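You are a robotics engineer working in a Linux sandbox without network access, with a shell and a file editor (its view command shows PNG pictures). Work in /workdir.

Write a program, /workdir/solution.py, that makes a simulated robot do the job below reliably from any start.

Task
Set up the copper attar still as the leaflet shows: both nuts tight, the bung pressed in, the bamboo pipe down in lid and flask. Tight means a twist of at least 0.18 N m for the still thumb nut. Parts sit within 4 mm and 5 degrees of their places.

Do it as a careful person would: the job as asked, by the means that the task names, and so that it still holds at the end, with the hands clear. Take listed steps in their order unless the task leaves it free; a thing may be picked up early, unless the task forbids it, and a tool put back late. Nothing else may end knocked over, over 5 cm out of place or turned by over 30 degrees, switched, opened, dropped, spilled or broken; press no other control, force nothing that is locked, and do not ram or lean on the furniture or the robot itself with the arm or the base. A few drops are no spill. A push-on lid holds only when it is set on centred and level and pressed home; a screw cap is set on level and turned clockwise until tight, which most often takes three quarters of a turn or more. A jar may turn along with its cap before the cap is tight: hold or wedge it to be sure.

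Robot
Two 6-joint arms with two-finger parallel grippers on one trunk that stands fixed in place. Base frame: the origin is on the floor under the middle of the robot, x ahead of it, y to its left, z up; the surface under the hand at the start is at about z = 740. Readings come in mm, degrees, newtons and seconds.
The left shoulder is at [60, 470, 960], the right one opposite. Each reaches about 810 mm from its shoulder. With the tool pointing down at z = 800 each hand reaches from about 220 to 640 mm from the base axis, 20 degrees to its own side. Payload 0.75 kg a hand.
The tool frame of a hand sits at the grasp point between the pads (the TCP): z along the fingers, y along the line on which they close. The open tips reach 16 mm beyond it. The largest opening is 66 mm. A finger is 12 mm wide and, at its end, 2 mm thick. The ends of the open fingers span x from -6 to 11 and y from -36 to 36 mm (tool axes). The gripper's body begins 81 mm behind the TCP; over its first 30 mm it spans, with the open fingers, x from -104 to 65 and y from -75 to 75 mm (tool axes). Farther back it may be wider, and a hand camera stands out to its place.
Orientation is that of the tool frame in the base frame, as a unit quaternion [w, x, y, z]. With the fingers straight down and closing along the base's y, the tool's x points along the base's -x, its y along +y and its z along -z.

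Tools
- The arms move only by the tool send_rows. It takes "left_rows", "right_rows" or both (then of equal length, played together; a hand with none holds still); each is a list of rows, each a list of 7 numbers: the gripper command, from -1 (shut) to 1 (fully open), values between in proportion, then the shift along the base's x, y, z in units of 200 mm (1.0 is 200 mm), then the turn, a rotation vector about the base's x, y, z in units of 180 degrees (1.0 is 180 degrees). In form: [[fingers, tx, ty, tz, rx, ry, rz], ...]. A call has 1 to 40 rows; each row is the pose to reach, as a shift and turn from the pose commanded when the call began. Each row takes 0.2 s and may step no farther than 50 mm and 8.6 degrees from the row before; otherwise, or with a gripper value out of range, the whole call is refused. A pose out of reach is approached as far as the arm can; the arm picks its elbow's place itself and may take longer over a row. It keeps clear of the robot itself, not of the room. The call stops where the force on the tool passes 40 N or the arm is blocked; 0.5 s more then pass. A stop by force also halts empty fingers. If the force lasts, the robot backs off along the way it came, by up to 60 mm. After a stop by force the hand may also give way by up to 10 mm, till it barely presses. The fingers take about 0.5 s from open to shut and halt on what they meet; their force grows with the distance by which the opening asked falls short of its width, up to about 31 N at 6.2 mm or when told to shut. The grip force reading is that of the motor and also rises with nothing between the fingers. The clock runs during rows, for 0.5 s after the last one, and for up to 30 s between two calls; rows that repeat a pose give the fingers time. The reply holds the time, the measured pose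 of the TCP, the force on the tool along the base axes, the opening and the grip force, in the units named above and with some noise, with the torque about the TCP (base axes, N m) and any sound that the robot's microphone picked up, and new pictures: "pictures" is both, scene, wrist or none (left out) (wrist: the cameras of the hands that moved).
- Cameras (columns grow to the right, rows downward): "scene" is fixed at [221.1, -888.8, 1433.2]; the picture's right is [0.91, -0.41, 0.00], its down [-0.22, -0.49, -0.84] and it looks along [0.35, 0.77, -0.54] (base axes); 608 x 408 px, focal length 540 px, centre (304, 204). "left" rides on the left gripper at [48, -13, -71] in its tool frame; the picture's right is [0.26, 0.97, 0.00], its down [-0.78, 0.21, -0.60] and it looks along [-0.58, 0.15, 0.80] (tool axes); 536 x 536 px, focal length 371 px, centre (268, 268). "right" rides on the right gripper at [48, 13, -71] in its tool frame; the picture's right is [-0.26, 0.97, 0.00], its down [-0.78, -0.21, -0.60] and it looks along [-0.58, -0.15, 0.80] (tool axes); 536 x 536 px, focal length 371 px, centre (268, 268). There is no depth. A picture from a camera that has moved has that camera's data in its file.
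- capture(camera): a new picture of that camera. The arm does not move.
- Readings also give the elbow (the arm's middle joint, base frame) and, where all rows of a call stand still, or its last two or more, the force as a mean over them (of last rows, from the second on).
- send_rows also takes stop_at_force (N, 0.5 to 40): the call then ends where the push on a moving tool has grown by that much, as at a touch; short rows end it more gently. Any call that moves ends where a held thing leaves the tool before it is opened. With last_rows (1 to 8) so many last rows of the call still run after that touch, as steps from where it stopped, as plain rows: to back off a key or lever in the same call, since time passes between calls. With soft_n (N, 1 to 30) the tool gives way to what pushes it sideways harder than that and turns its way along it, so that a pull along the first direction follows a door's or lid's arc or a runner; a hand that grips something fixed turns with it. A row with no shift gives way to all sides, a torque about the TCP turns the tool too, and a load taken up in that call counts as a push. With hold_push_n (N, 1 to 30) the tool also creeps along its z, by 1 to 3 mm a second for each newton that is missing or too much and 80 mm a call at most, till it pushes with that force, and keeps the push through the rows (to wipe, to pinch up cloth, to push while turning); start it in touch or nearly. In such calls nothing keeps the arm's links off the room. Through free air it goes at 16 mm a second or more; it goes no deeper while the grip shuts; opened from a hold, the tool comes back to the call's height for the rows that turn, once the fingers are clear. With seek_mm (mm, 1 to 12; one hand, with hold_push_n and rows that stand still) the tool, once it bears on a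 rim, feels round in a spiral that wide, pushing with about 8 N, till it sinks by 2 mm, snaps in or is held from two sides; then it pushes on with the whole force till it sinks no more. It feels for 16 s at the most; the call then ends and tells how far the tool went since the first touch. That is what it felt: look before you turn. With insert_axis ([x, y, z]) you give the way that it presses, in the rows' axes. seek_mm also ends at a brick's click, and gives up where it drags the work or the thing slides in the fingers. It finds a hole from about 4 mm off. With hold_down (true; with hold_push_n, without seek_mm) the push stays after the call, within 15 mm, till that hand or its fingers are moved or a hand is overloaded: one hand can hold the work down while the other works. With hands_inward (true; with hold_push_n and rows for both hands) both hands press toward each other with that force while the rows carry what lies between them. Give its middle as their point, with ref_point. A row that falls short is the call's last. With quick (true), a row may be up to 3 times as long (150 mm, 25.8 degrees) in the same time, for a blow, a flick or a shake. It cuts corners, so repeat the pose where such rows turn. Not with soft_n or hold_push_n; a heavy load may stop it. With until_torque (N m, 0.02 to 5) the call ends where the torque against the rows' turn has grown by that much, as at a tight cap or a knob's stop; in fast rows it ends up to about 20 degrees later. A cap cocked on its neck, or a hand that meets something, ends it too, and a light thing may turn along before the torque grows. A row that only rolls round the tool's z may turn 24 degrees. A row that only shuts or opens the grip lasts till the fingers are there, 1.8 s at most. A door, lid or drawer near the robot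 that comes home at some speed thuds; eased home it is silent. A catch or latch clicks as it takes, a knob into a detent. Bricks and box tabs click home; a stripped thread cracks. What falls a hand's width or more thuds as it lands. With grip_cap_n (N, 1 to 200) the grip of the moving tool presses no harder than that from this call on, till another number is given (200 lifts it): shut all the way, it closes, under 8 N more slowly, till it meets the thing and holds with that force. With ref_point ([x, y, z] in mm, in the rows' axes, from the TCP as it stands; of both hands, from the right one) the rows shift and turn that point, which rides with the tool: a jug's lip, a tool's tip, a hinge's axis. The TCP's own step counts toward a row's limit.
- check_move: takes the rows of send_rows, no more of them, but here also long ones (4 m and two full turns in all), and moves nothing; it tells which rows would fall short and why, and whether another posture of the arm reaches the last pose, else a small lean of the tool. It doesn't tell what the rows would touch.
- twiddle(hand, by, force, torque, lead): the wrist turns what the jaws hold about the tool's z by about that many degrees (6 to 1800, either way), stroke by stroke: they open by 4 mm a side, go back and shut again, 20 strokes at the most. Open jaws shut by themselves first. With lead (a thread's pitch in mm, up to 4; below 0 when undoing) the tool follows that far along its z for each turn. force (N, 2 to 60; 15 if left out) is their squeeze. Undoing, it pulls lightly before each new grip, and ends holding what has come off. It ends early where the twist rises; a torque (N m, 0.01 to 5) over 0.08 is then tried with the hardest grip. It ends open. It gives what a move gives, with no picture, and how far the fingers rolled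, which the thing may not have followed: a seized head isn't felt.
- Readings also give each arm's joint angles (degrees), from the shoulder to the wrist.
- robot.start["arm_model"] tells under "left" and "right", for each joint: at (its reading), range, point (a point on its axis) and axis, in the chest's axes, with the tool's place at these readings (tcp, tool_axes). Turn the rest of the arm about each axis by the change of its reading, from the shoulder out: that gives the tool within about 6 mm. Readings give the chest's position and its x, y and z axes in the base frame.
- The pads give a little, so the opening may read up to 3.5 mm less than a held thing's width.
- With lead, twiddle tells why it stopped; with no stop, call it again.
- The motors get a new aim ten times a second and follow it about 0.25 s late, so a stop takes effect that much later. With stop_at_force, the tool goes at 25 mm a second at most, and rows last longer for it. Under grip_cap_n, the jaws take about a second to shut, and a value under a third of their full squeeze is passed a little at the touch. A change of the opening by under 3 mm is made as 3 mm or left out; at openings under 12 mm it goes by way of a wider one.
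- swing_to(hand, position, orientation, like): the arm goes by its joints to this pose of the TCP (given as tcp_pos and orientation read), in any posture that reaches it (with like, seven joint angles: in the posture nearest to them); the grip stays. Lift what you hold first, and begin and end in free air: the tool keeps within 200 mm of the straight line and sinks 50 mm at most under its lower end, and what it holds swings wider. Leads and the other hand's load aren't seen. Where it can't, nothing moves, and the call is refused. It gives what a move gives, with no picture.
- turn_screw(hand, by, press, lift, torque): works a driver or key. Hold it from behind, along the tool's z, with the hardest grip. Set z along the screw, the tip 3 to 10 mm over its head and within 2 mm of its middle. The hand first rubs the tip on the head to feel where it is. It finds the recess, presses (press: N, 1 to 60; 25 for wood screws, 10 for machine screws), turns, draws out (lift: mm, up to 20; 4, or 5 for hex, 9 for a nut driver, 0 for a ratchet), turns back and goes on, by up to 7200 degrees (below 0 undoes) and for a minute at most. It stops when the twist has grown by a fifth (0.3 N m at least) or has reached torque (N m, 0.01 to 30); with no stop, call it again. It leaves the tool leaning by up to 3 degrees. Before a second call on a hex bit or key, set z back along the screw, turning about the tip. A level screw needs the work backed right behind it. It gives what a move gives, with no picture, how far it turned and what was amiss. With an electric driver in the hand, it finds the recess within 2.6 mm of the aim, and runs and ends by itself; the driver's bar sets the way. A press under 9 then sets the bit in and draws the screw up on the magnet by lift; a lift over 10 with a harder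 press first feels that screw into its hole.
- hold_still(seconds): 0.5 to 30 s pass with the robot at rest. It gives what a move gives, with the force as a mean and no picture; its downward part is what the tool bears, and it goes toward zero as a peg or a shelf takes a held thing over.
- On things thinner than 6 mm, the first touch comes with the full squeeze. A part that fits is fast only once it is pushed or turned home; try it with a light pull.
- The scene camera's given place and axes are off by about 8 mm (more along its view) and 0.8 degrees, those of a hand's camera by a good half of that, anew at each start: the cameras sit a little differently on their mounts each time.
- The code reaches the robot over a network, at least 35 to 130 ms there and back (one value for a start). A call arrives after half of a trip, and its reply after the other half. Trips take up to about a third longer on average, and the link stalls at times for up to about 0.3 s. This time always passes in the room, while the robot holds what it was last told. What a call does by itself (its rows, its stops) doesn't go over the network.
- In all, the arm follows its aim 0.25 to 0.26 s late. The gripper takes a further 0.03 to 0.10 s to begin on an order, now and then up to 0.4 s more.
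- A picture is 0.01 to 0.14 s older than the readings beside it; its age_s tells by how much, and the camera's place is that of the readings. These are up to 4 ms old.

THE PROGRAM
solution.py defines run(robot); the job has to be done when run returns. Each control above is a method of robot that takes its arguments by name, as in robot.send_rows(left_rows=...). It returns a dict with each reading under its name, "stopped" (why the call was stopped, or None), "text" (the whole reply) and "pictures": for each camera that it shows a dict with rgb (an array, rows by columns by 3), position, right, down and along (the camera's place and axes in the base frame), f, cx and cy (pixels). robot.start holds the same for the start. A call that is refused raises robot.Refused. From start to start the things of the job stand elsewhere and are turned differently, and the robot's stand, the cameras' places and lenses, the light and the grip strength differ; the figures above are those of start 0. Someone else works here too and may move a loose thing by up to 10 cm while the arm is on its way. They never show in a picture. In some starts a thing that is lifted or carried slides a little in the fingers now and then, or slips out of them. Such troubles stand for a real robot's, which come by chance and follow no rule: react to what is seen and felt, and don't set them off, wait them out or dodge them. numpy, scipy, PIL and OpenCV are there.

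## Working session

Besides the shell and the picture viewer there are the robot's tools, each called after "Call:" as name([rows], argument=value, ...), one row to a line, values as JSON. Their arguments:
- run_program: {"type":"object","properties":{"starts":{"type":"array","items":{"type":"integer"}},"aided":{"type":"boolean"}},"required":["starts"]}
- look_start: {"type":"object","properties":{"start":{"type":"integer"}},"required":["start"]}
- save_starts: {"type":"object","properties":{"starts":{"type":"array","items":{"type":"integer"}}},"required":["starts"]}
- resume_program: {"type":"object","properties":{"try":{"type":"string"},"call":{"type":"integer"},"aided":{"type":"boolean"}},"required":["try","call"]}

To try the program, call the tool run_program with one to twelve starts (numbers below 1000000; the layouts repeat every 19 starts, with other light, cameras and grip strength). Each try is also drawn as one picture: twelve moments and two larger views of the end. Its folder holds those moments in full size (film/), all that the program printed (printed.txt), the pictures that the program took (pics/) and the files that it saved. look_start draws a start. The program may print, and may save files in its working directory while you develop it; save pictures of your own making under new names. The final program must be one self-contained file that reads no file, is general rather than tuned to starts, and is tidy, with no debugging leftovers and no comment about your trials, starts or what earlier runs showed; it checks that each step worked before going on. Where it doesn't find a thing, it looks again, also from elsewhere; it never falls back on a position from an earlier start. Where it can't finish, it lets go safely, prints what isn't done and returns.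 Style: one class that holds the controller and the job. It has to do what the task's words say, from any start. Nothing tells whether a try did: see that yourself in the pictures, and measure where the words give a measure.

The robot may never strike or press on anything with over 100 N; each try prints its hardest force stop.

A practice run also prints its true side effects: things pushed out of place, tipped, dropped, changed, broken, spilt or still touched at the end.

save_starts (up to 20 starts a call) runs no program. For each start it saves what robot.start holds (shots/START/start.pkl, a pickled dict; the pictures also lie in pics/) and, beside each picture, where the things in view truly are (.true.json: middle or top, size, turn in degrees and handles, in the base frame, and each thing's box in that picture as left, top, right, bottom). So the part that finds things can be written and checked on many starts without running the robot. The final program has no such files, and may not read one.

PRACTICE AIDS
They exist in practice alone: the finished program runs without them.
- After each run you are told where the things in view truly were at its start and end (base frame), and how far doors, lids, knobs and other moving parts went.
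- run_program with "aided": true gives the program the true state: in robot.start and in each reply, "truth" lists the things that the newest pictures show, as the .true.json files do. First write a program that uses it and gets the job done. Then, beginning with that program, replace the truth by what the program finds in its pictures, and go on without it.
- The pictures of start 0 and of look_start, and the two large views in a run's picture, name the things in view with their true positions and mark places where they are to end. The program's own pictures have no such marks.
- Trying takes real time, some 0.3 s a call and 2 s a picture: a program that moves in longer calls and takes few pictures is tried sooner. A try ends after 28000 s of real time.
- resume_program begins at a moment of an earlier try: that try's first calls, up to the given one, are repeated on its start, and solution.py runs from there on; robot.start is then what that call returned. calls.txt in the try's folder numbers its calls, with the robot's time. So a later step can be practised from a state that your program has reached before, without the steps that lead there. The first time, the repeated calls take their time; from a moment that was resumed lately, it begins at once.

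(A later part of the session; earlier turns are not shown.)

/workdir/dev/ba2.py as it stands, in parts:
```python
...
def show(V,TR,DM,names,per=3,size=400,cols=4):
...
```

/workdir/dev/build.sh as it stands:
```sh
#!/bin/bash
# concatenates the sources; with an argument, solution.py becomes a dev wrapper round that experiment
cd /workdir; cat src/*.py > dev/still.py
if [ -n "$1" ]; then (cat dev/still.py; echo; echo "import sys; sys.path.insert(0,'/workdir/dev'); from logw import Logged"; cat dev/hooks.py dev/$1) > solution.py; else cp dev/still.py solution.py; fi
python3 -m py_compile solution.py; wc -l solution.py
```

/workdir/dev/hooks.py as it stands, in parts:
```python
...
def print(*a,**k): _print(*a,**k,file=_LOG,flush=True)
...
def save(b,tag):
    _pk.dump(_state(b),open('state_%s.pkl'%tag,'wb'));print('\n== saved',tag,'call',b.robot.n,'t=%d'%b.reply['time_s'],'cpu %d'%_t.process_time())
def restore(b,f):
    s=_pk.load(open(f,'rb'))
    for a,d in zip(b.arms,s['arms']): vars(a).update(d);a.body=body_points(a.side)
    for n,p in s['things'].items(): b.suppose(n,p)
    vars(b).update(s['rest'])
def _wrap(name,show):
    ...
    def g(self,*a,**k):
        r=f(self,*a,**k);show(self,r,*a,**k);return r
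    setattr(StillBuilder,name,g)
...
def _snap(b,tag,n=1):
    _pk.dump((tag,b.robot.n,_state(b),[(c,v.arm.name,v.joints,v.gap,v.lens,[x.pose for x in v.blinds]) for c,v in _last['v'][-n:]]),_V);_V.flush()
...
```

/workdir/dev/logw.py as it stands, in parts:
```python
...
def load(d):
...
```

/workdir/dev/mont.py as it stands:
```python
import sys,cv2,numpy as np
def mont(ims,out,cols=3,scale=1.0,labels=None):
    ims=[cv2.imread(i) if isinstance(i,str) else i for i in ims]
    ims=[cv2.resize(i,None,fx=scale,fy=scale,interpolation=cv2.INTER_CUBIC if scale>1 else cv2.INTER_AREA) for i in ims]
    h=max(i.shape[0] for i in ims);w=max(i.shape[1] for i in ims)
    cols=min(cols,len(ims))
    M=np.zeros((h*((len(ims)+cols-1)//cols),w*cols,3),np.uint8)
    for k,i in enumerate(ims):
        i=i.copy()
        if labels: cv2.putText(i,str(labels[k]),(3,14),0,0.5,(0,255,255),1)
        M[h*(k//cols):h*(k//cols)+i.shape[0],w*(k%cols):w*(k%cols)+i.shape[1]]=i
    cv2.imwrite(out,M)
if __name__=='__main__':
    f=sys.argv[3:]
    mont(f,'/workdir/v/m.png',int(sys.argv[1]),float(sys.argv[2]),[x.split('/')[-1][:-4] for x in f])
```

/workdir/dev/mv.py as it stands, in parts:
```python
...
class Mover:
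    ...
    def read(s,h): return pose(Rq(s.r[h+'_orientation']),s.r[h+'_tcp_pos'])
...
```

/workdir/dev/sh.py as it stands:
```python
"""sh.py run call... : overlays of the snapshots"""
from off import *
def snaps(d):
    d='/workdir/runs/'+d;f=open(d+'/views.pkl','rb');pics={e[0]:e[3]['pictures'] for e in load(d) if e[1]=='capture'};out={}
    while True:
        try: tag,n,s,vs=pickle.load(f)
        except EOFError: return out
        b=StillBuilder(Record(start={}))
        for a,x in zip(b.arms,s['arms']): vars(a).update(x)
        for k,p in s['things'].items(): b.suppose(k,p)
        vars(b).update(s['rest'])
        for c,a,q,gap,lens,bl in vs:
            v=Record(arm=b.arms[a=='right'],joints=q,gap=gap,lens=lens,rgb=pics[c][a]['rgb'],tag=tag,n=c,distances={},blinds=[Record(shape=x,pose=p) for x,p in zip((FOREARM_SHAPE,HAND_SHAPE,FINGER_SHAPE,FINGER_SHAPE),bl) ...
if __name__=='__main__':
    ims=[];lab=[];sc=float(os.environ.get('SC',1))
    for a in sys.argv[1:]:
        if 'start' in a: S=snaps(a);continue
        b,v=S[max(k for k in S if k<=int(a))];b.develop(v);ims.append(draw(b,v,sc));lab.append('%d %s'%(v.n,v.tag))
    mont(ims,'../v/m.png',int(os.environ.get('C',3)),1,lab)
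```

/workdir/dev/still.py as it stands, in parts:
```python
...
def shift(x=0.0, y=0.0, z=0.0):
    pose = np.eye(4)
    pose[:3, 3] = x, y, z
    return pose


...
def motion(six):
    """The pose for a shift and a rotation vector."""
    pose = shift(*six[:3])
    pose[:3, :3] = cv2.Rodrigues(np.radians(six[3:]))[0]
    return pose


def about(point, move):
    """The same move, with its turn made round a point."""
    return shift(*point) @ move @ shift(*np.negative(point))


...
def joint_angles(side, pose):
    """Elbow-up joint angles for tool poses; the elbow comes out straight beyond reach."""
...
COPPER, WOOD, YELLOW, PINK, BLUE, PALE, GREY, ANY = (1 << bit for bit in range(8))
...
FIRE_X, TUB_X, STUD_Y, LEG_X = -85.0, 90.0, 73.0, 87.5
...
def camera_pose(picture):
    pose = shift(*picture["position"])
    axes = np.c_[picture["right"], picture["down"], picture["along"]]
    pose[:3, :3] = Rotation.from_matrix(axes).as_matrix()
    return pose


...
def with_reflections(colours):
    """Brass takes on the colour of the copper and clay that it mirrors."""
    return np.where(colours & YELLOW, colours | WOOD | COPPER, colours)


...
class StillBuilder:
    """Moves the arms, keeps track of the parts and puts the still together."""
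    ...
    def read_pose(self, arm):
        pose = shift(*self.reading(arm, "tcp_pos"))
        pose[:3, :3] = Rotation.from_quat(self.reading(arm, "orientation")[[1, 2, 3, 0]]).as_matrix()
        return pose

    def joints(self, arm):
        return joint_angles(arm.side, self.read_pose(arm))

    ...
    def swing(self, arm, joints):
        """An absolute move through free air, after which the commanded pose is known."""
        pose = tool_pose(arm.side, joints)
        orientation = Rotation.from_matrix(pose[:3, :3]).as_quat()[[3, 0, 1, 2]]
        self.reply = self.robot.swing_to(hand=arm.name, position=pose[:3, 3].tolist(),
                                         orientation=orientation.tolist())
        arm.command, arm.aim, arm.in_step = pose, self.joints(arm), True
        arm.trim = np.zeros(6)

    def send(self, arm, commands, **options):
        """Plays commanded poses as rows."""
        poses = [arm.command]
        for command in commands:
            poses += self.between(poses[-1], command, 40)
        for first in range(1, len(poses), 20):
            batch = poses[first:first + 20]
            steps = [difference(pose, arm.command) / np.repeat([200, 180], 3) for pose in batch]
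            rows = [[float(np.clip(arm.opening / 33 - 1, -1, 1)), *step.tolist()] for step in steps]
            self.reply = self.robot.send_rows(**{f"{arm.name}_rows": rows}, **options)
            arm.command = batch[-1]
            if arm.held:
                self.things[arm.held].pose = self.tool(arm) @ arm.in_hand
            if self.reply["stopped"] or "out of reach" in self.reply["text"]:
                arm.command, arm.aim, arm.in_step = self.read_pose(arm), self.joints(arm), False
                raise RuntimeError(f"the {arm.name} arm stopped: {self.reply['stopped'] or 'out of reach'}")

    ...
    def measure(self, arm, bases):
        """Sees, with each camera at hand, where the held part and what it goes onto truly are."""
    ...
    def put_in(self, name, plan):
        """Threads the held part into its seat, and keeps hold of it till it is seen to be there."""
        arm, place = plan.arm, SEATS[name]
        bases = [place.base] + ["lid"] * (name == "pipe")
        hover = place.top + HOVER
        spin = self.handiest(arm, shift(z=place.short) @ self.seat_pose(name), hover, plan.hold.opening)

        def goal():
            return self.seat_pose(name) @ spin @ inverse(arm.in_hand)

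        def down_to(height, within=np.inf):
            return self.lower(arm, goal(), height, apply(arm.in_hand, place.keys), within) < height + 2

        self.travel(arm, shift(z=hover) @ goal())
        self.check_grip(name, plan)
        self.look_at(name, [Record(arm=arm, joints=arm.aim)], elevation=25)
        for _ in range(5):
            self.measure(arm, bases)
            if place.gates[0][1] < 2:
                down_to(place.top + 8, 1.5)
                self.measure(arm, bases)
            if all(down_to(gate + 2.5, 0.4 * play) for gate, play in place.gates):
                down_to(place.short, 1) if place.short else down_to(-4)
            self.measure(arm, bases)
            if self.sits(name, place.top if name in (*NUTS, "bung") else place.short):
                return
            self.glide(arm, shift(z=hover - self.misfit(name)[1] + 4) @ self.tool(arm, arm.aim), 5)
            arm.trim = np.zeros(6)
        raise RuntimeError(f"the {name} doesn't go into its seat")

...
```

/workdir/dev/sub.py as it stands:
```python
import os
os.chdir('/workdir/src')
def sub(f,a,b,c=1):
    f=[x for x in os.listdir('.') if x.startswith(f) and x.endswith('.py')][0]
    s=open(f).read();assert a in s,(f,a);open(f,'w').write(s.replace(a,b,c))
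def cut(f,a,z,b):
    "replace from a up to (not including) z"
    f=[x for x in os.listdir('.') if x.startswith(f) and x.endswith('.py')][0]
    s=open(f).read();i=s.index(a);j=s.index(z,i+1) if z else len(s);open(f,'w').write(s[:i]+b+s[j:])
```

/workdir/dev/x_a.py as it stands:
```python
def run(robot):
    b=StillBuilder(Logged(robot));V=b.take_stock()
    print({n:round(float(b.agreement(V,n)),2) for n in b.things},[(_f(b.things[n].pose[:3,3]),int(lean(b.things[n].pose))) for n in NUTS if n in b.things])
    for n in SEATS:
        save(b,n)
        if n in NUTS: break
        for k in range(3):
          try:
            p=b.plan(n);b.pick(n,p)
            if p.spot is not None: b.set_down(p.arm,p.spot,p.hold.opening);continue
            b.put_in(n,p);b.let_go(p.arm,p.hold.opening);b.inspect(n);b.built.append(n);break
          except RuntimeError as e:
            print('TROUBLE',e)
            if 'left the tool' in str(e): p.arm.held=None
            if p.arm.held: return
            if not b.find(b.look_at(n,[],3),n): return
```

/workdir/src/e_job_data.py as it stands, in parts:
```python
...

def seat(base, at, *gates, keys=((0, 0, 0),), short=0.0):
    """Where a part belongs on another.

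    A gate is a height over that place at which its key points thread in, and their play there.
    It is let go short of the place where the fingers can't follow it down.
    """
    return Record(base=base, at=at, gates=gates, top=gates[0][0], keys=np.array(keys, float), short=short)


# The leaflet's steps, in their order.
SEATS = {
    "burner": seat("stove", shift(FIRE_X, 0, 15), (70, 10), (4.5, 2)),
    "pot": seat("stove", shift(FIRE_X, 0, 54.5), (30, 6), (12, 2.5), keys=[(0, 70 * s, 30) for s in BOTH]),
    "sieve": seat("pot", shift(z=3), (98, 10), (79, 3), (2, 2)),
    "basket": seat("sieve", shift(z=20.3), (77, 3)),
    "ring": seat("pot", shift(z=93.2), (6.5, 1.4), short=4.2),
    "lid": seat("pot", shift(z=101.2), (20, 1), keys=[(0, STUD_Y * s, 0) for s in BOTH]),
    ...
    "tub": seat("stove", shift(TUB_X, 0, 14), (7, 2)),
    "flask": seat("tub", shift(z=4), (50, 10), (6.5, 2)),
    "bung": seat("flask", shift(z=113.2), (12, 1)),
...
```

```bash
cd /workdir/dev; tail -qn +2 ../runs/017_start{0,11}/dev.txt | tr -d "'"
```

```text
== saved burner call 62 t=114 cpu 50
 plan burner left cost 6.9 tilt 10 w 17 at (312,442,740) lean 0 
  confirm#65 0.77 33.0/0.4 16.9/1.8 10.0/0.8 7.7/0.4 6.1/0.6 |  confirm#71 0.77 2.5/0.7 0.5/0.8 |  gap 16.1
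  base 0.89  fits [0.79, 0.92]  hold#84 (1.0,0.1,-0.3,0.6,0.4,-4.8)
 85.4/0.5 74.6/0.9 71.9/2.8 | 69.6/0.6 56.1/0.9 46.0/1.1 29.8/0.6 17.5/1.8 11.5/1.2 11.1/0.8 7.1/0.6 | 2.3/1.1 0.5/1.1 0.3/1.3 |  base 0.82  fits [0.91, 0.88]  hold#100 (1.2,0.1,-0.2,0.6,0.9,-4.8)
  misfit 1.5 z-0.1 t0.9
  fits [0.93, 0.91]  misfit 1.5 z-0.7 t0.7
  inspect#110 0.94 True

== saved pot call 110 t=227 cpu 57
 plan pot left cost 3.1 tilt 10 w 15 at (590,271,740) lean 0 
  confirm#113 0.82 34.7/2.3 17.4/0.6 10.6/0.2 8.7/0.2 6.8/0.3 |  confirm#119 0.79 2.3/0.5 1.0/0.6 -0.9/1.4 -1.0/0.9 -1.7/0.6 |  gap 14.9
  base 0.87  fits [0.56, 0.74]  hold#133 (0.7,-1.0,-1.8,2.3,0.2,1.8)
 33.5/3.6 31.4/1.9 | 22.7/2.5 18.7/4.6 19.9/1.2 18.7/2.7 14.9/1.3 18.7/1.8 18.4/1.8 13.8/0.9 | 10.6/1.4 5.1/1.3 0.7/1.5 0.5/2.7 0.6/3.4 |  base 0.94  fits [0.84, 0.8]  hold#150 (0.7,-1.0,-2.1,2.8,-0.5,2.2)
  misfit 2.1 z0.6 t0.5
  fits [0.87, 0.84]  misfit 1.9 z0.7 t0.0
  inspect#160 0.87 True

== saved sieve call 160 t=306 cpu 66
 plan sieve left cost 5.4 tilt 25 w 9.6 at (637,444,740) lean 0 
  confirm#164 0.94 34.8/1.2 19.2/1.5 10.5/1.0 7.4/0.3 6.1/0.6 |  confirm#170 0.93 3.6/0.4 0.5/1.1 0.3/0.1 |  gap 9.0
  base 0.88  fits [0.92, 0.91]  hold#183 (-1.2,0.2,-0.9,-0.1,0.1,-0.1)
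 112.7/1.0 103.7/0.3 103.6/1.0 103.6/1.4 98.6/1.3 | 94.1/1.7 86.2/1.1 83.9/0.2 81.1/0.9 | 76.9/0.7 59.7/0.4 44.5/0.9 25.6/0.5 15.0/1.0 9.4/0.5 6.8/0.5 3.2/0.3 | 1.2/1.3 0.9/1.6 |  base 0.84  fits [0.17, 0.22, 0.07]TROUBLE the sieve doesnt show in the fingers

== saved burner call 62 t=114 cpu 51
 plan burner left cost 5.1 tilt 10 w 17 at (271,478,740) lean 0 
  confirm#65 0.92 32.5/1.6 17.2/0.5 10.7/0.1 7.0/0.1 5.7/0.4 |  confirm#71 0.88 2.6/0.2 1.3/0.6 -0.8/0.5 |  gap 16.5
  base 0.86  fits [0.87, 0.9]  hold#85 (0.1,0.5,-0.8,0.0,-0.3,3.6)
 80.7/3.2 77.2/1.5 73.1/0.8 | 70.3/1.6 63.8/0.6 48.3/0.5 30.8/1.0 17.6/0.7 11.1/0.3 7.5/0.9 | 2.7/0.3 0.2/0.6 0.1/1.0 0.1/1.3 |  base 0.79  fits [0.89, 0.86]  hold#101 (0.2,0.5,-0.7,0.1,0.1,3.7)
  misfit 1.4 z-0.2 t0.8
  fits [0.93, 0.9]  misfit 1.6 z-0.4 t0.5
  inspect#111 0.93 True

== saved pot call 111 t=230 cpu 59
 plan pot left cost 2.1 tilt 0 w 15 at (487,223,740) lean 0 
  confirm#114 0.64 33.7/1.0 17.5/0.5 10.6/0.5 7.1/0.5 5.5/0.8 |  confirm#120 0.69 2.6/0.4 0.8/0.7 |  gap 15.3
  base 0.83  fits [0.3, 0.82]  hold#131 (0.3,-0.7,0.4,5.5,1.8,3.7)
 30.8/4.1 27.7/1.3 | 24.2/0.5 19.3/1.7 16.6/1.2 15.3/1.5 12.7/2.2 13.0/0.8 | 10.1/1.7 3.8/1.1 0.7/2.2 0.6/2.7 -0.1/4.1 |  base 0.88  fits [0.82, 0.8]  hold#146 (0.4,-0.8,0.1,5.3,1.0,3.8)
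  misfit 3.5 z0.5 t1.4
  base 0.83  fits [0.86, 0.84]  hold#149 (0.6,-0.9,0.1,5.5,1.5,4.2)
 41.9/4.3 39.2/2.0 36.2/0.4 34.1/0.6 31.8/1.3 | 25.0/1.4 20.1/1.2 16.8/0.5 14.0/1.1 | 7.8/1.1 1.7/0.8 0.8/1.2 0.5/2.0 |  base 0.90  fits [0.83, 0.79]  hold#164 (0.9,-1.0,0.1,5.7,1.5,4.5)
  misfit 1.7 z0.4 t0.1
  fits [0.7, 0.67]  misfit 2.0 z0.7 t0.1
  inspect#174 0.70 True

== saved sieve call 174 t=326 cpu 72
 plan sieve left cost 3.0 tilt 15 w 9.6 at (507,440,740) lean 0 
  confirm#179 0.91 33.7/1.6 18.0/0.3 11.4/0.6 7.4/0.6 6.0/0.5 |  confirm#185 0.93 2.4/0.6 1.3/0.8 -0.6/0.4 |  gap 9.0
  base 0.81  fits [0.93, 0.9]  hold#198 (-0.4,0.0,-1.5,-0.4,0.2,-0.1)
 110.6/1.2 101.5/0.6 101.4/0.6 99.5/0.6 | 94.0/0.7 86.5/0.7 85.9/0.5 80.1/0.9 | 73.7/0.9 60.6/0.8 43.4/0.7 28.7/0.8 13.1/0.6 7.9/0.6 6.6/0.6 5.2/0.6 | 1.2/1.1 0.9/2.2 0.7/3.7 |  base 0.72  fits [0.26, 0.24, 0.09]TROUBLE the sieve doesnt show in the fingers
```

```bash
cd /workdir/dev && export OMP_NUM_THREADS=1 && cat > e1.py <<'E'
from sub import *
sub('c_','''"""Brass takes on the colour of the copper and clay that it mirrors."""
    return np.where(colours & YELLOW,''','''"""Brass and steel take on the colour of the copper and clay that they mirror."""
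    return np.where(colours & (YELLOW | PALE),''')
sub('e_','shift(FIRE_X, 0, 54.5)','shift(FIRE_X, 0, 55)')
sub('e_','shift(z=3), (98, 10), (79, 3), (2, 2))','shift(z=4), (78, 3))')
sub('e_','(70, 10), (4.5, 2)','(4.5, 2), top=80')
sub('e_','(30, 6), (12, 2.5),','(12, 2.5), top=35,')
sub('e_','(78, 3))','(78, 3), top=110)')
sub('e_','(50, 10), (6.5, 2))','(6.5, 2), top=60)')
sub('e_','(77, 3))','(70, 3), top=90)')
sub('e_','(6.5, 1.4), short','(6.5, 1.4), top=20, short')
sub('e_','*gates, keys=((0, 0, 0),), short=0.0):','gate, play, top=None, keys=((0, 0, 0),), short=0.0):')
cut('e_','    A gate is a height','# The leaflet','''    Gate and top are heights over that place: at the gate the part's key points thread in, with
    so much play, and below the top it can't come in sideways. It is let go short of the place
    where the fingers can't follow it down.
    """
    return Record(base=base, at=at, gate=gate, play=play, top=top or gate, keys=np.array(keys, float), short=short)


''')
import re
s=open('e_job_data.py').read();s=re.sub(r'(seat\(.*\)), \(([\d.]+), ([\d.]+)\)',r'\1, \2, \3',s);open('e_job_data.py','w').write(s)
cut('h_','            if place.gates[0][1] < 2:','            self.measure(arm, bases)\n            if self.sits','''            if place.play < 2:
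                down_to(place.gate + 8, 1.5)
                self.measure(arm, bases)
            if down_to(place.gate + 2.5, 0.4 * place.play):
                down_to(place.short, 1.2 if place.play >= 2 or place.short else np.inf)
''')
E
python3 e1.py; ./build.sh x_a.py; grep -A13 '^SEATS' still.py; SC=1 C=3 python3 sh.py 017_start0 183 203 204
```

```text
1534 solution.py
SEATS = {
    "burner": seat("stove", shift(FIRE_X, 0, 15), 4.5, 2, top=80),
    "pot": seat("stove", shift(FIRE_X, 0, 55), 12, 2.5, top=35, keys=[(0, 70 * s, 30) for s in BOTH]),
    "sieve": seat("pot", shift(z=4), 78, 3, top=110),
    "basket": seat("sieve", shift(z=20.3), 70, 3, top=90),
    "ring": seat("pot", shift(z=93.2), 6.5, 1.4, top=20, short=4.2),
    "lid": seat("pot", shift(z=101.2), 20, 1, keys=[(0, STUD_Y * s, 0) for s in BOTH]),
    "nut 1": seat("pot", shift(0, STUD_Y, 104.2), 17, 1),
    "nut 2": seat("pot", shift(0, -STUD_Y, 104.2), 17, 1),
    "tub": seat("stove", shift(TUB_X, 0, 14), 7, 2),
    "flask": seat("tub", shift(z=4), 6.5, 2, top=60),
    "bung": seat("flask", shift(z=113.2), 12, 1),
    "pipe": seat("bung", shift(-LEG_X, 0, 6), 20, 1.6, keys=[(LEG_X, 0, 0), (-LEG_X, 0, 56)])}
# Parts that shift as one once they are in place.
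```

View /workdir/v/m.png

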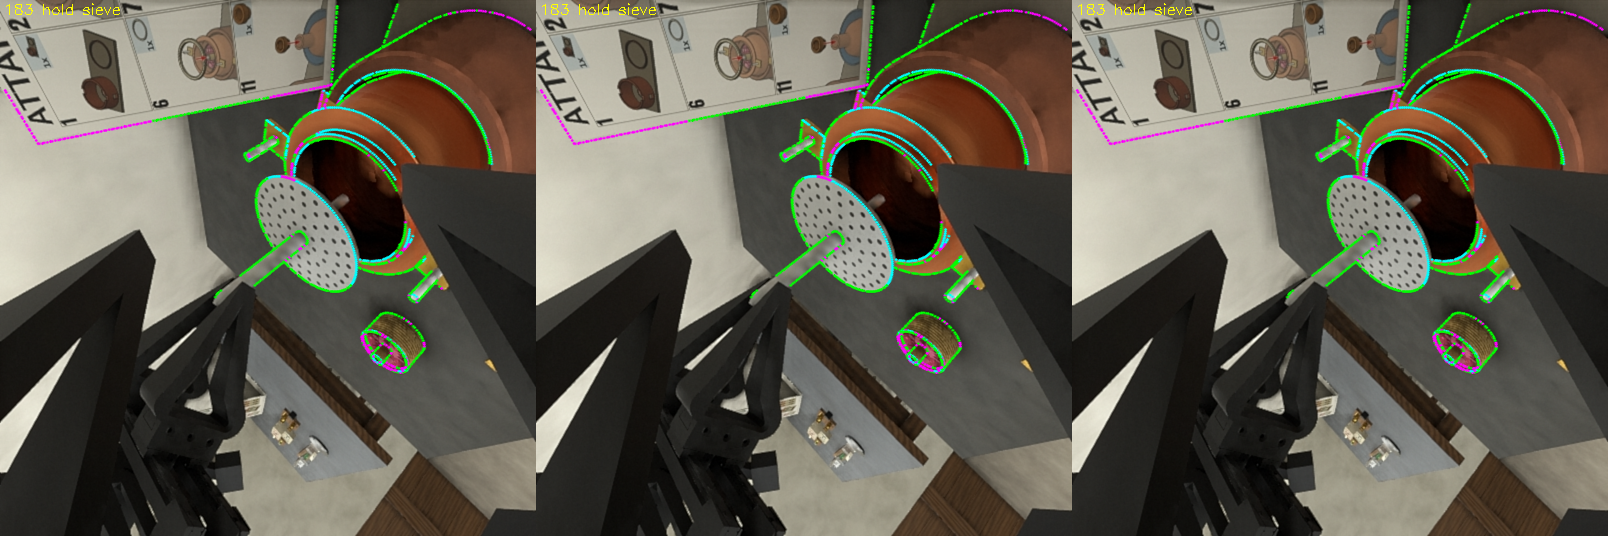

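```bash
cd /workdir/dev && export OMP_NUM_THREADS=1 && python3 - <<'E'
s=open('/workdir/dev/hooks.py').read()
s=s.replace("        r=f(self,*a,**k);show(self,r,*a,**k);return r","""        try: r=f(self,*a,**k)
        except RuntimeError:
            if name in('confirm','measure'): _snap(self,'FAIL '+name,2)
            raise
        show(self,r,*a,**k);return r""")
open('/workdir/dev/hooks.py','w').write(s)
s=open('/workdir/dev/x_a.py').read()
i=s.index("V=b.take");j=s.index("    for n in SEATS")
open('/workdir/dev/x_r.py','w').write(s[:i]+"restore(b,'/workdir/runs/017_start0/state_sieve.pkl')\n"+s[j:].replace("        save(b,n)","        if n in b.built: continue\n        save(b,n)"))
E
./build.sh x_r.py
```

```text
1538 solution.py
```

Call:
resume_program(try="017_start0", call=160, aided=true)

```text
start 0: the program ran to its end; ended at 675 s after 235 calls; force stops 0; side effects: none; picture: runs/018_start0/film.png
truly, at the start (base frame, mm): clay stove middle [548.0, 5.0, 787.0], turned -93.0 degrees; spirit burner middle [315.0, 437.0, 757.0], turned -21.0 degrees; still pot middle [592.0, 264.0, 800.0], turned -90.0 degrees; steam sieve middle [640.0, 437.0, 785.0], turned 104.0 degrees; petal basket middle [467.0, 431.0, 770.0], turned -102.0 degrees; sealing ring middle [360.0, 85.0, 744.0], turned -90.0 degrees; still lid middle [355.0, 260.0, 766.0], turned -5.0 degrees; cooling tub middle [542.0, -304.0, 772.0], turned -97.0 degrees; receiver flask middle [711.0, -442.0, 802.0], turned -157.0 degrees; bamboo pipe middle [424.0, -362.0, 811.0], turned -87.0 degrees; still thumb nut middle [387.0, -152.0, 748.0], turned 92.0 degrees; still thumb nut middle [366.0, -94.0, 748.0], turned 32.0 degrees; cork bung middle [392.0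, -216.0, 752.0], turned -98.0 degrees; nut holder middle [342.0, -46.0, 750.0], turned -105.0 degrees; pipe holder middle [424.0, -362.0, 782.0], turned -87.0 degrees
truly, at the end (base frame, mm): clay stove middle [548.0, 5.0, 787.0], turned -93.0 degrees; still pot middle [554.0, 87.0, 855.0], turned -93.0 degrees; sealing ring middle [553.0, 89.0, 893.0], turned -128.0 degrees; still lid middle [555.0, 88.0, 923.0], turned 87.0 degrees; cooling tub middle [542.0, -304.0, 772.0], turned -97.0 degrees; receiver flask middle [711.0, -442.0, 802.0], turned -157.0 degrees; bamboo pipe middle [424.0, -362.0, 811.0], turned -87.0 degrees; still thumb nut middle [387.0, -152.0, 748.0], turned 92.0 degrees; still thumb nut middle [366.0, -94.0, 748.0], turned 32.0 degrees; cork bung middle [392.0, -216.0, 752.0], turned -98.0 degrees; leaflet middle [816.0, -60.0, 873.0], turned -81.0 degrees; pipe holder middle [424.0, -362.0, 782.0], turned -87.0 degrees; nut holder middle [342.0, -46.0, 750.0], turned -105.0 degrees
```

```bash
cd /workdir/dev; ls ../runs | tail -1; tail -qn +2 ../runs/018_*/dev.txt | tr -d "'"
```

```text
018_start0
== saved sieve call 0 t=306 cpu 0
 plan sieve left cost 5.7 tilt 25 w 9.6 at (637,444,740) lean 0 
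  confirm#4 0.94 35.4/0.5 19.2/1.1 9.6/1.1 8.1/0.7 6.3/0.8 |  confirm#10 0.95 2.6/0.9 2.6/1.2 -0.3/1.3 -0.3/0.9 -1.1/0.1 |  gap 9.0
  base 0.87  fits [0.9, 0.87]  hold#25 (-1.7,0.0,-1.5,-0.5,-0.3,-0.2)
 123.8/0.9 106.8/0.3 93.1/0.8 83.5/0.6 83.4/0.3 83.4/0.3 80.3/0.5 | 70.3/0.1 57.1/0.3 43.0/0.8 26.1/0.9 10.2/0.2 3.4/1.0 1.1/0.3 -0.0/0.4 |  base 0.86  fits [0.92, 0.87]  hold#42 (-1.8,0.0,-1.6,-0.5,-0.5,-0.1)
  misfit 0.2 z0.1 t0.4
  fits [0.96, 0.94]  misfit 0.6 z0.5 t0.1
  inspect#52 0.97 True

== saved basket call 52 t=396 cpu 7
 plan basket left cost 6.5 tilt 20 w 19 at (464,437,740) lean 0 
  confirm#54 0.83 31.9/1.2 16.2/1.3 11.1/0.6 5.8/2.5 5.3/0.5 |  confirm#60 0.89 3.3/0.7 1.1/0.5 0.1/0.1 |  gap 17.7
  base 0.89  fits [0.73, 0.68]  hold#74 (0.7,0.2,-0.2,0.1,0.1,0.3)
 102.8/0.7 86.5/2.4 81.3/0.9 77.9/0.5 73.0/0.7 | 68.4/0.4 56.6/0.6 43.1/1.3 29.3/0.4 14.4/0.7 3.7/0.9 1.6/0.7 -0.1/1.2 |  base 0.89  fits [0.73, 0.71]  hold#89 (0.7,0.1,-0.2,0.4,0.1,-0.0)
  misfit 1.0 z-0.1 t0.1
  fits [0.83, 0.81]  misfit 1.6 z0.1 t0.2
  inspect#99 0.84 True

== saved ring call 99 t=478 cpu 15
 plan ring left cost 13.6 tilt 15 w 10.8 at (359,90,740) lean 0 
  confirm#102 0.93 32.9/1.3 16.5/0.6 9.5/1.1 7.4/1.1 5.3/2.1 |  confirm#108 0.92 2.8/1.0 1.2/0.6 0.4/0.3 |  gap 8.7
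  base 0.83  fits [0.61, 0.9]  hold#121 (0.8,0.3,-0.8,-0.5,-0.2,-4.2)
 32.6/1.7 24.8/1.0 18.3/0.7 13.4/0.9 |  base 0.85  fits [0.96, 0.94]  hold#127 (0.7,0.3,-1.0,-0.5,-0.3,-4.1)
 13.0/0.3 11.0/0.2 7.6/0.4 | 6.7/0.2 4.5/0.5 |  base 0.83  fits [0.96, 0.93]  hold#134 (0.7,0.2,-0.9,-0.6,-0.3,-4.2)
  misfit 0.3 z4.3 t0.2
  fits [0.65, 0.91]  misfit 0.0 z0.7 t0.1
  inspect#144 0.94 True

== saved lid call 144 t=553 cpu 23
 plan lid left cost 4.4 tilt 25 w 26 at (353,265,740) lean 0 
  confirm#146 0.78 32.5/2.0 16.7/0.4 10.0/0.4 7.3/1.5 5.8/1.0 |  confirm#152 0.97 1.5/0.9 0.9/1.1 -0.2/1.2 0.0/1.1 -1.4/0.8 |  gap 25.4
  base 0.77  fits [0.9, 0.88]  hold#167 (-1.0,-0.0,-1.4,-0.3,0.3,0.3)
 31.1/2.2 31.1/2.0 30.8/1.3 26.9/0.9 |  base 0.70  fits [0.9, 0.87]  hold#173 (-1.0,-0.0,-1.2,-0.3,0.2,0.2)
 25.2/1.8 21.6/1.5 22.1/0.5 22.1/0.5 21.8/1.0 21.5/1.2 21.6/1.0 21.6/1.0 21.7/1.0 23.4/3.3 22.5/2.0 19.7/1.5 19.7/2.8 20.6/1.6 21.3/2.3 20.2/2.1 20.3/0.9 19.9/1.3 19.9/1.2 20.9/1.6 21.0/1.5 21.0/1.5 | 19.2/1.5 |  base 0.73  fits [0.91, 0.88]  hold#198 (-1.1,0.0,-1.2,-0.2,0.2,0.2)
  misfit 1.4 z19.2 t0.5
  base 0.84  fits [0.89, 0.86]  hold#201 (-0.9,0.0,-1.3,-0.1,0.2,0.1)
 37.2/0.7 29.0/0.7 28.6/0.4 |  base 0.75  fits [0.9, 0.88]  hold#206 (-0.9,0.1,-1.5,-0.2,0.3,0.2)
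 23.1/1.8 22.8/1.9 23.1/1.2 24.2/0.8 25.3/1.7 22.7/1.9 20.9/0.6 20.9/0.6 20.8/0.9 20.9/0.9 21.6/1.5 21.1/0.4 | 18.2/1.9 12.3/1.2 4.3/1.9 1.9/1.9 1.3/2.0 0.6/2.7 |  base 0.81  fits [0.92, 0.9]  hold#226 (-1.0,0.1,-1.3,0.1,1.7,-0.4)
  misfit 2.0 z0.4 t0.7
  fits [0.85, 0.82]  misfit 2.3 z0.3 t0.6
  inspect#235 0.85 True

== saved nut 1 call 235 t=675 cpu 38
```

```bash
cd /workdir/dev && export OMP_NUM_THREADS=1 && cat > j1.py <<'E'
from off import *
np.set_printoptions(suppress=True,linewidth=200,precision=2,floatmode='fixed',sign=' ')
d,st,a0,a1=sys.argv[1],sys.argv[2],int(sys.argv[3]),int(sys.argv[4])
cmd={};prev={}
if st!='-': cmd={a['name']:a['command'] for a in pickle.load(open('/workdir/runs/'+st,'rb'))['arms']}
for n,name,kw,r in load('/workdir/runs/'+d):
    b=StillBuilder(Record(start=r))
    for arm in b.arms:
        h=arm.name
        if name=='swing_to' and kw['hand']==h:
            P=shift(*kw['position']);P[:3,:3]=Rotation.from_quat(np.array(kw['orientation'])[[1,2,3,0]]).as_matrix();cmd[h]=P
        elif name=='send_rows' and h+'_rows' in kw and h in cmd:
            w=np.array(kw[h+'_rows'][-1][1:])*np.repeat([200,180],3);cmd[h]=about(cmd[h][:3,3],motion(w))@cmd[h]
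            q=b.joints(arm);c=joint_angles(arm.side,cmd[h])
            if a0<=n<=a1: print(n,'dc',c-prev[h][1],'dq',q-prev[h][0],'q-c',q-c,*([q] if n==a1 else []))
            prev[h]=q,c
E
python3 j1.py 018_start0 017_start0/state_sieve.pkl 174 195
```

```text
174 dc [ 0.02 -0.10  0.66 -0.08 -0.58  0.52] dq [ 0.05  0.02  0.28 -0.25 -0.37  0.02] q-c [-0.25  2.37  0.32  0.04  0.29 -0.52]
175 dc [ 0.00  0.03  0.30  0.26 -0.14  0.14] dq [-0.00 -0.06  0.65  0.23 -0.11  0.54] q-c [-0.26  2.29  0.67  0.01  0.32 -0.11]
176 dc [-0.00  0.00  0.00  0.04 -0.21 -0.72] dq [ 0.01 -0.04  0.09 -0.03 -0.39  0.03] q-c [-0.24  2.24  0.75 -0.06  0.14  0.63]
177 dc [ 0.00 -0.00  0.00  0.04  0.01 -0.24] dq [ 0.00 -0.03  0.06  0.04 -0.08 -0.64] q-c [-0.24  2.21  0.82 -0.06  0.06  0.24]
178 dc [ 0.00  0.00  0.00  0.01  0.02  0.37] dq [-0.01  0.03 -0.08  0.06  0.29 -0.04] q-c [-0.26  2.25  0.74 -0.01  0.33 -0.17]
179 dc [ 0.00  0.00 -0.00 -0.01 -0.13  0.22] dq [-0.02 -0.02  0.07  0.10 -0.02  0.06] q-c [-0.28  2.23  0.82  0.11  0.45 -0.33]
180 dc [ 0.00  0.00  0.00 -0.04 -0.18  0.16] dq [ 0.05  0.02 -0.04 -0.15 -0.01  0.09] q-c [-0.22  2.25  0.78 -0.00  0.62 -0.40]
181 dc [ 0.00  0.00 -0.00 -0.04 -0.14  0.14] dq [-0.06 -0.03  0.06  0.21 -0.07  0.26] q-c [-0.28  2.21  0.84  0.26  0.69 -0.28]
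182 dc [-0.00 -0.00  0.00 -0.07 -0.14 -0.09] dq [ 0.06  0.01 -0.04 -0.43  0.05  0.18] q-c [-0.22  2.23  0.80 -0.10  0.88 -0.02]
183 dc [-0.00  0.00  0.00  0.11 -0.14 -0.16] dq [-0.03  0.04 -0.11  0.16 -0.88 -0.08] q-c [-0.25  2.27  0.69 -0.05  0.14  0.07]
184 dc [ 0.00  0.02  0.16  0.05  0.39 -0.10] dq [-0.01 -0.04  0.14  0.15  0.18  0.06] q-c [-0.26  2.21  0.67  0.05 -0.07  0.22]
185 dc [-0.00 -0.00  0.00 -0.03  0.49 -0.37] dq [-0.01  0.10  0.10  0.04  0.66 -0.12] q-c [-0.27  2.31  0.77  0.13  0.09  0.47]
186 dc [ 0.00  0.00 -0.00 -0.05 -0.28 -0.10] dq [ 0.02 -0.00 -0.09 -0.10  0.44 -0.00] q-c [-0.25  2.31  0.68  0.08  0.82  0.56]
187 dc [ 0.00  0.00  0.00 -0.02 -0.47 -0.08] dq [-0.04 -0.11  0.26  0.38 -0.96 -0.67] q-c [-0.28  2.19  0.93  0.49  0.33 -0.03]
188 dc [ 0.00  0.00  0.00 -0.23  0.03  0.52] dq [ 0.03  0.04 -0.08 -0.17 -0.37  0.12] q-c [-0.26  2.23  0.86  0.54 -0.07 -0.43]
189 dc [ 0.00  0.00  0.00 -0.16  0.40  0.30] dq [-0.04  0.02  0.02 -0.61  0.54  0.33] q-c [-0.30  2.25  0.88  0.10  0.07 -0.39]
190 dc [ 0.00  0.00 -0.00  0.34 -0.06  0.03] dq [ 0.03  0.07 -0.17  0.60  0.15 -0.03] q-c [-0.26  2.32  0.71  0.36  0.28 -0.45]
191 dc [ 0.00 -0.00  0.00 -0.14 -0.05  0.07] dq [ 0.00 -0.05  0.12 -0.34  0.09  0.20] q-c [-0.26  2.27  0.84  0.16  0.43 -0.33]
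192 dc [-0.00  0.00 -0.00  0.09 -0.26 -0.06] dq [ 0.01 -0.02  0.04  0.02 -0.03 -0.10] q-c [-0.25  2.24  0.88  0.09  0.66 -0.36]
193 dc [ 0.00  0.00  0.00  0.05 -0.21  0.02] dq [-0.03 -0.01  0.01  0.32 -0.64 -0.06] q-c [-0.28  2.23  0.89  0.37  0.22 -0.44]
194 dc [-0.00 -0.00  0.00 -0.12  0.30  0.04] dq [ 0.02  0.02 -0.05 -0.41  0.05  0.14] q-c [-0.25  2.25  0.84  0.07 -0.03 -0.35]
195 dc [-0.00  0.00  0.00  0.12  0.23 -0.04] dq [ 0.00  0.00  0.00  0.00  0.00  0.00] q-c [-0.25  2.25  0.84 -0.05 -0.26 -0.31] [-37.23  37.98  53.98  -2.51  60.94   6.19]
```

```bash
cd /workdir/dev && export OMP_NUM_THREADS=1 && sed "s/print(n,'dc'.*/print(n,'c',c,'read',*b.reading(arm,'joint angles'),'p',*b.reading(arm,'tcp_pos'))/" j1.py > j6.py; python3 j6.py 018_start0 017_start0/state_sieve.pkl 174 195
```

```text
174 c [-36.98  35.68  52.67  -2.65  61.75   6.43] read 37.2 38.2 0.0 52.7 2.6 62.3 -6.0 p 550.8 87.0 975.9
175 c [-36.97  35.70  52.98  -2.39  61.61   6.57] read 37.2 38.1 0.0 53.5 2.4 62.0 -6.5 p 549.8 88.6 972.3
176 c [-36.97  35.70  52.98  -2.35  61.39   5.85] read 37.2 38.1 0.0 53.5 2.4 61.6 -6.5 p 550.6 88.1 972.8
177 c [-36.97  35.70  52.98  -2.31  61.40   5.61] read 37.2 38.1 0.0 53.5 2.3 61.6 -5.9 p 550.7 88.2 972.8
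178 c [-36.97  35.70  52.98  -2.30  61.41   5.97] read 37.2 38.1 0.0 53.5 2.3 61.8 -5.9 p 550.2 88.6 972.5
179 c [-36.97  35.70  52.98  -2.31  61.28   6.19] read 37.2 38.1 0.0 53.5 2.3 61.9 -5.9 p 550.1 88.8 972.2
180 c [-36.97  35.70  52.98  -2.35  61.10   6.36] read 37.2 38.1 0.0 53.5 2.2 61.8 -5.9 p 550.3 88.8 972.3
181 c [-36.97  35.70  52.98  -2.40  60.96   6.50] read 37.2 38.1 0.0 53.6 2.2 61.8 -6.4 p 550.3 88.8 972.3
182 c [-36.97  35.70  52.98  -2.47  60.82   6.41] read 37.2 38.1 0.0 53.6 2.4 61.8 -6.4 p 549.9 88.3 972.4
183 c [-36.97  35.70  52.98  -2.36  60.68   6.25] read 37.2 38.1 0.0 53.5 2.4 60.9 -6.4 p 552.5 86.6 974.1
184 c [-36.97  35.73  53.14  -2.31  61.07   6.15] read 37.2 38.1 0.0 53.6 2.3 61.2 -6.3 p 551.9 87.5 973.2
185 c [-36.97  35.73  53.14  -2.35  61.56   5.78] read 37.2 38.1 0.0 53.9 2.3 61.6 -6.3 p 550.0 88.9 970.4
186 c [-36.97  35.73  53.14  -2.39  61.28   5.69] read 37.2 38.1 0.0 53.8 2.3 62.0 -6.3 p 549.1 89.5 970.4
187 c [-36.97  35.73  53.14  -2.42  60.82   5.61] read 37.2 38.1 0.0 53.8 2.0 61.3 -5.6 p 551.3 88.9 971.3
188 c [-36.97  35.73  53.14  -2.64  60.85   6.13] read 37.2 38.1 0.0 53.8 2.1 60.9 -5.6 p 552.3 87.9 972.0
189 c [-36.97  35.73  53.14  -2.80  61.25   6.43] read 37.2 38.1 0.0 53.8 2.8 61.5 -6.2 p 549.5 87.1 970.9
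190 c [-36.97  35.73  53.14  -2.46  61.19   6.47] read 37.2 38.1 0.0 53.8 2.2 61.5 -6.2 p 550.9 88.8 971.0
191 c [-36.97  35.73  53.14  -2.60  61.14   6.54] read 37.2 38.1 0.0 53.8 2.5 61.6 -6.2 p 549.7 88.4 970.6
192 c [-36.97  35.73  53.14  -2.51  60.88   6.48] read 37.2 38.1 0.0 53.8 2.4 61.6 -6.2 p 549.8 88.6 970.6
193 c [-36.97  35.73  53.14  -2.46  60.68   6.50] read 37.2 38.1 0.0 53.8 2.1 61.0 -6.1 p 551.8 88.0 971.6
194 c [-36.97  35.73  53.14  -2.58  60.97   6.54] read 37.2 38.1 0.0 53.8 2.4 61.0 -6.2 p 551.2 87.2 971.7
195 c [-36.97  35.73  53.14  -2.46  61.21   6.50] read 37.2 38.1 0.0 53.8 2.4 61.0 -6.2 p 551.2 87.2 971.7
```

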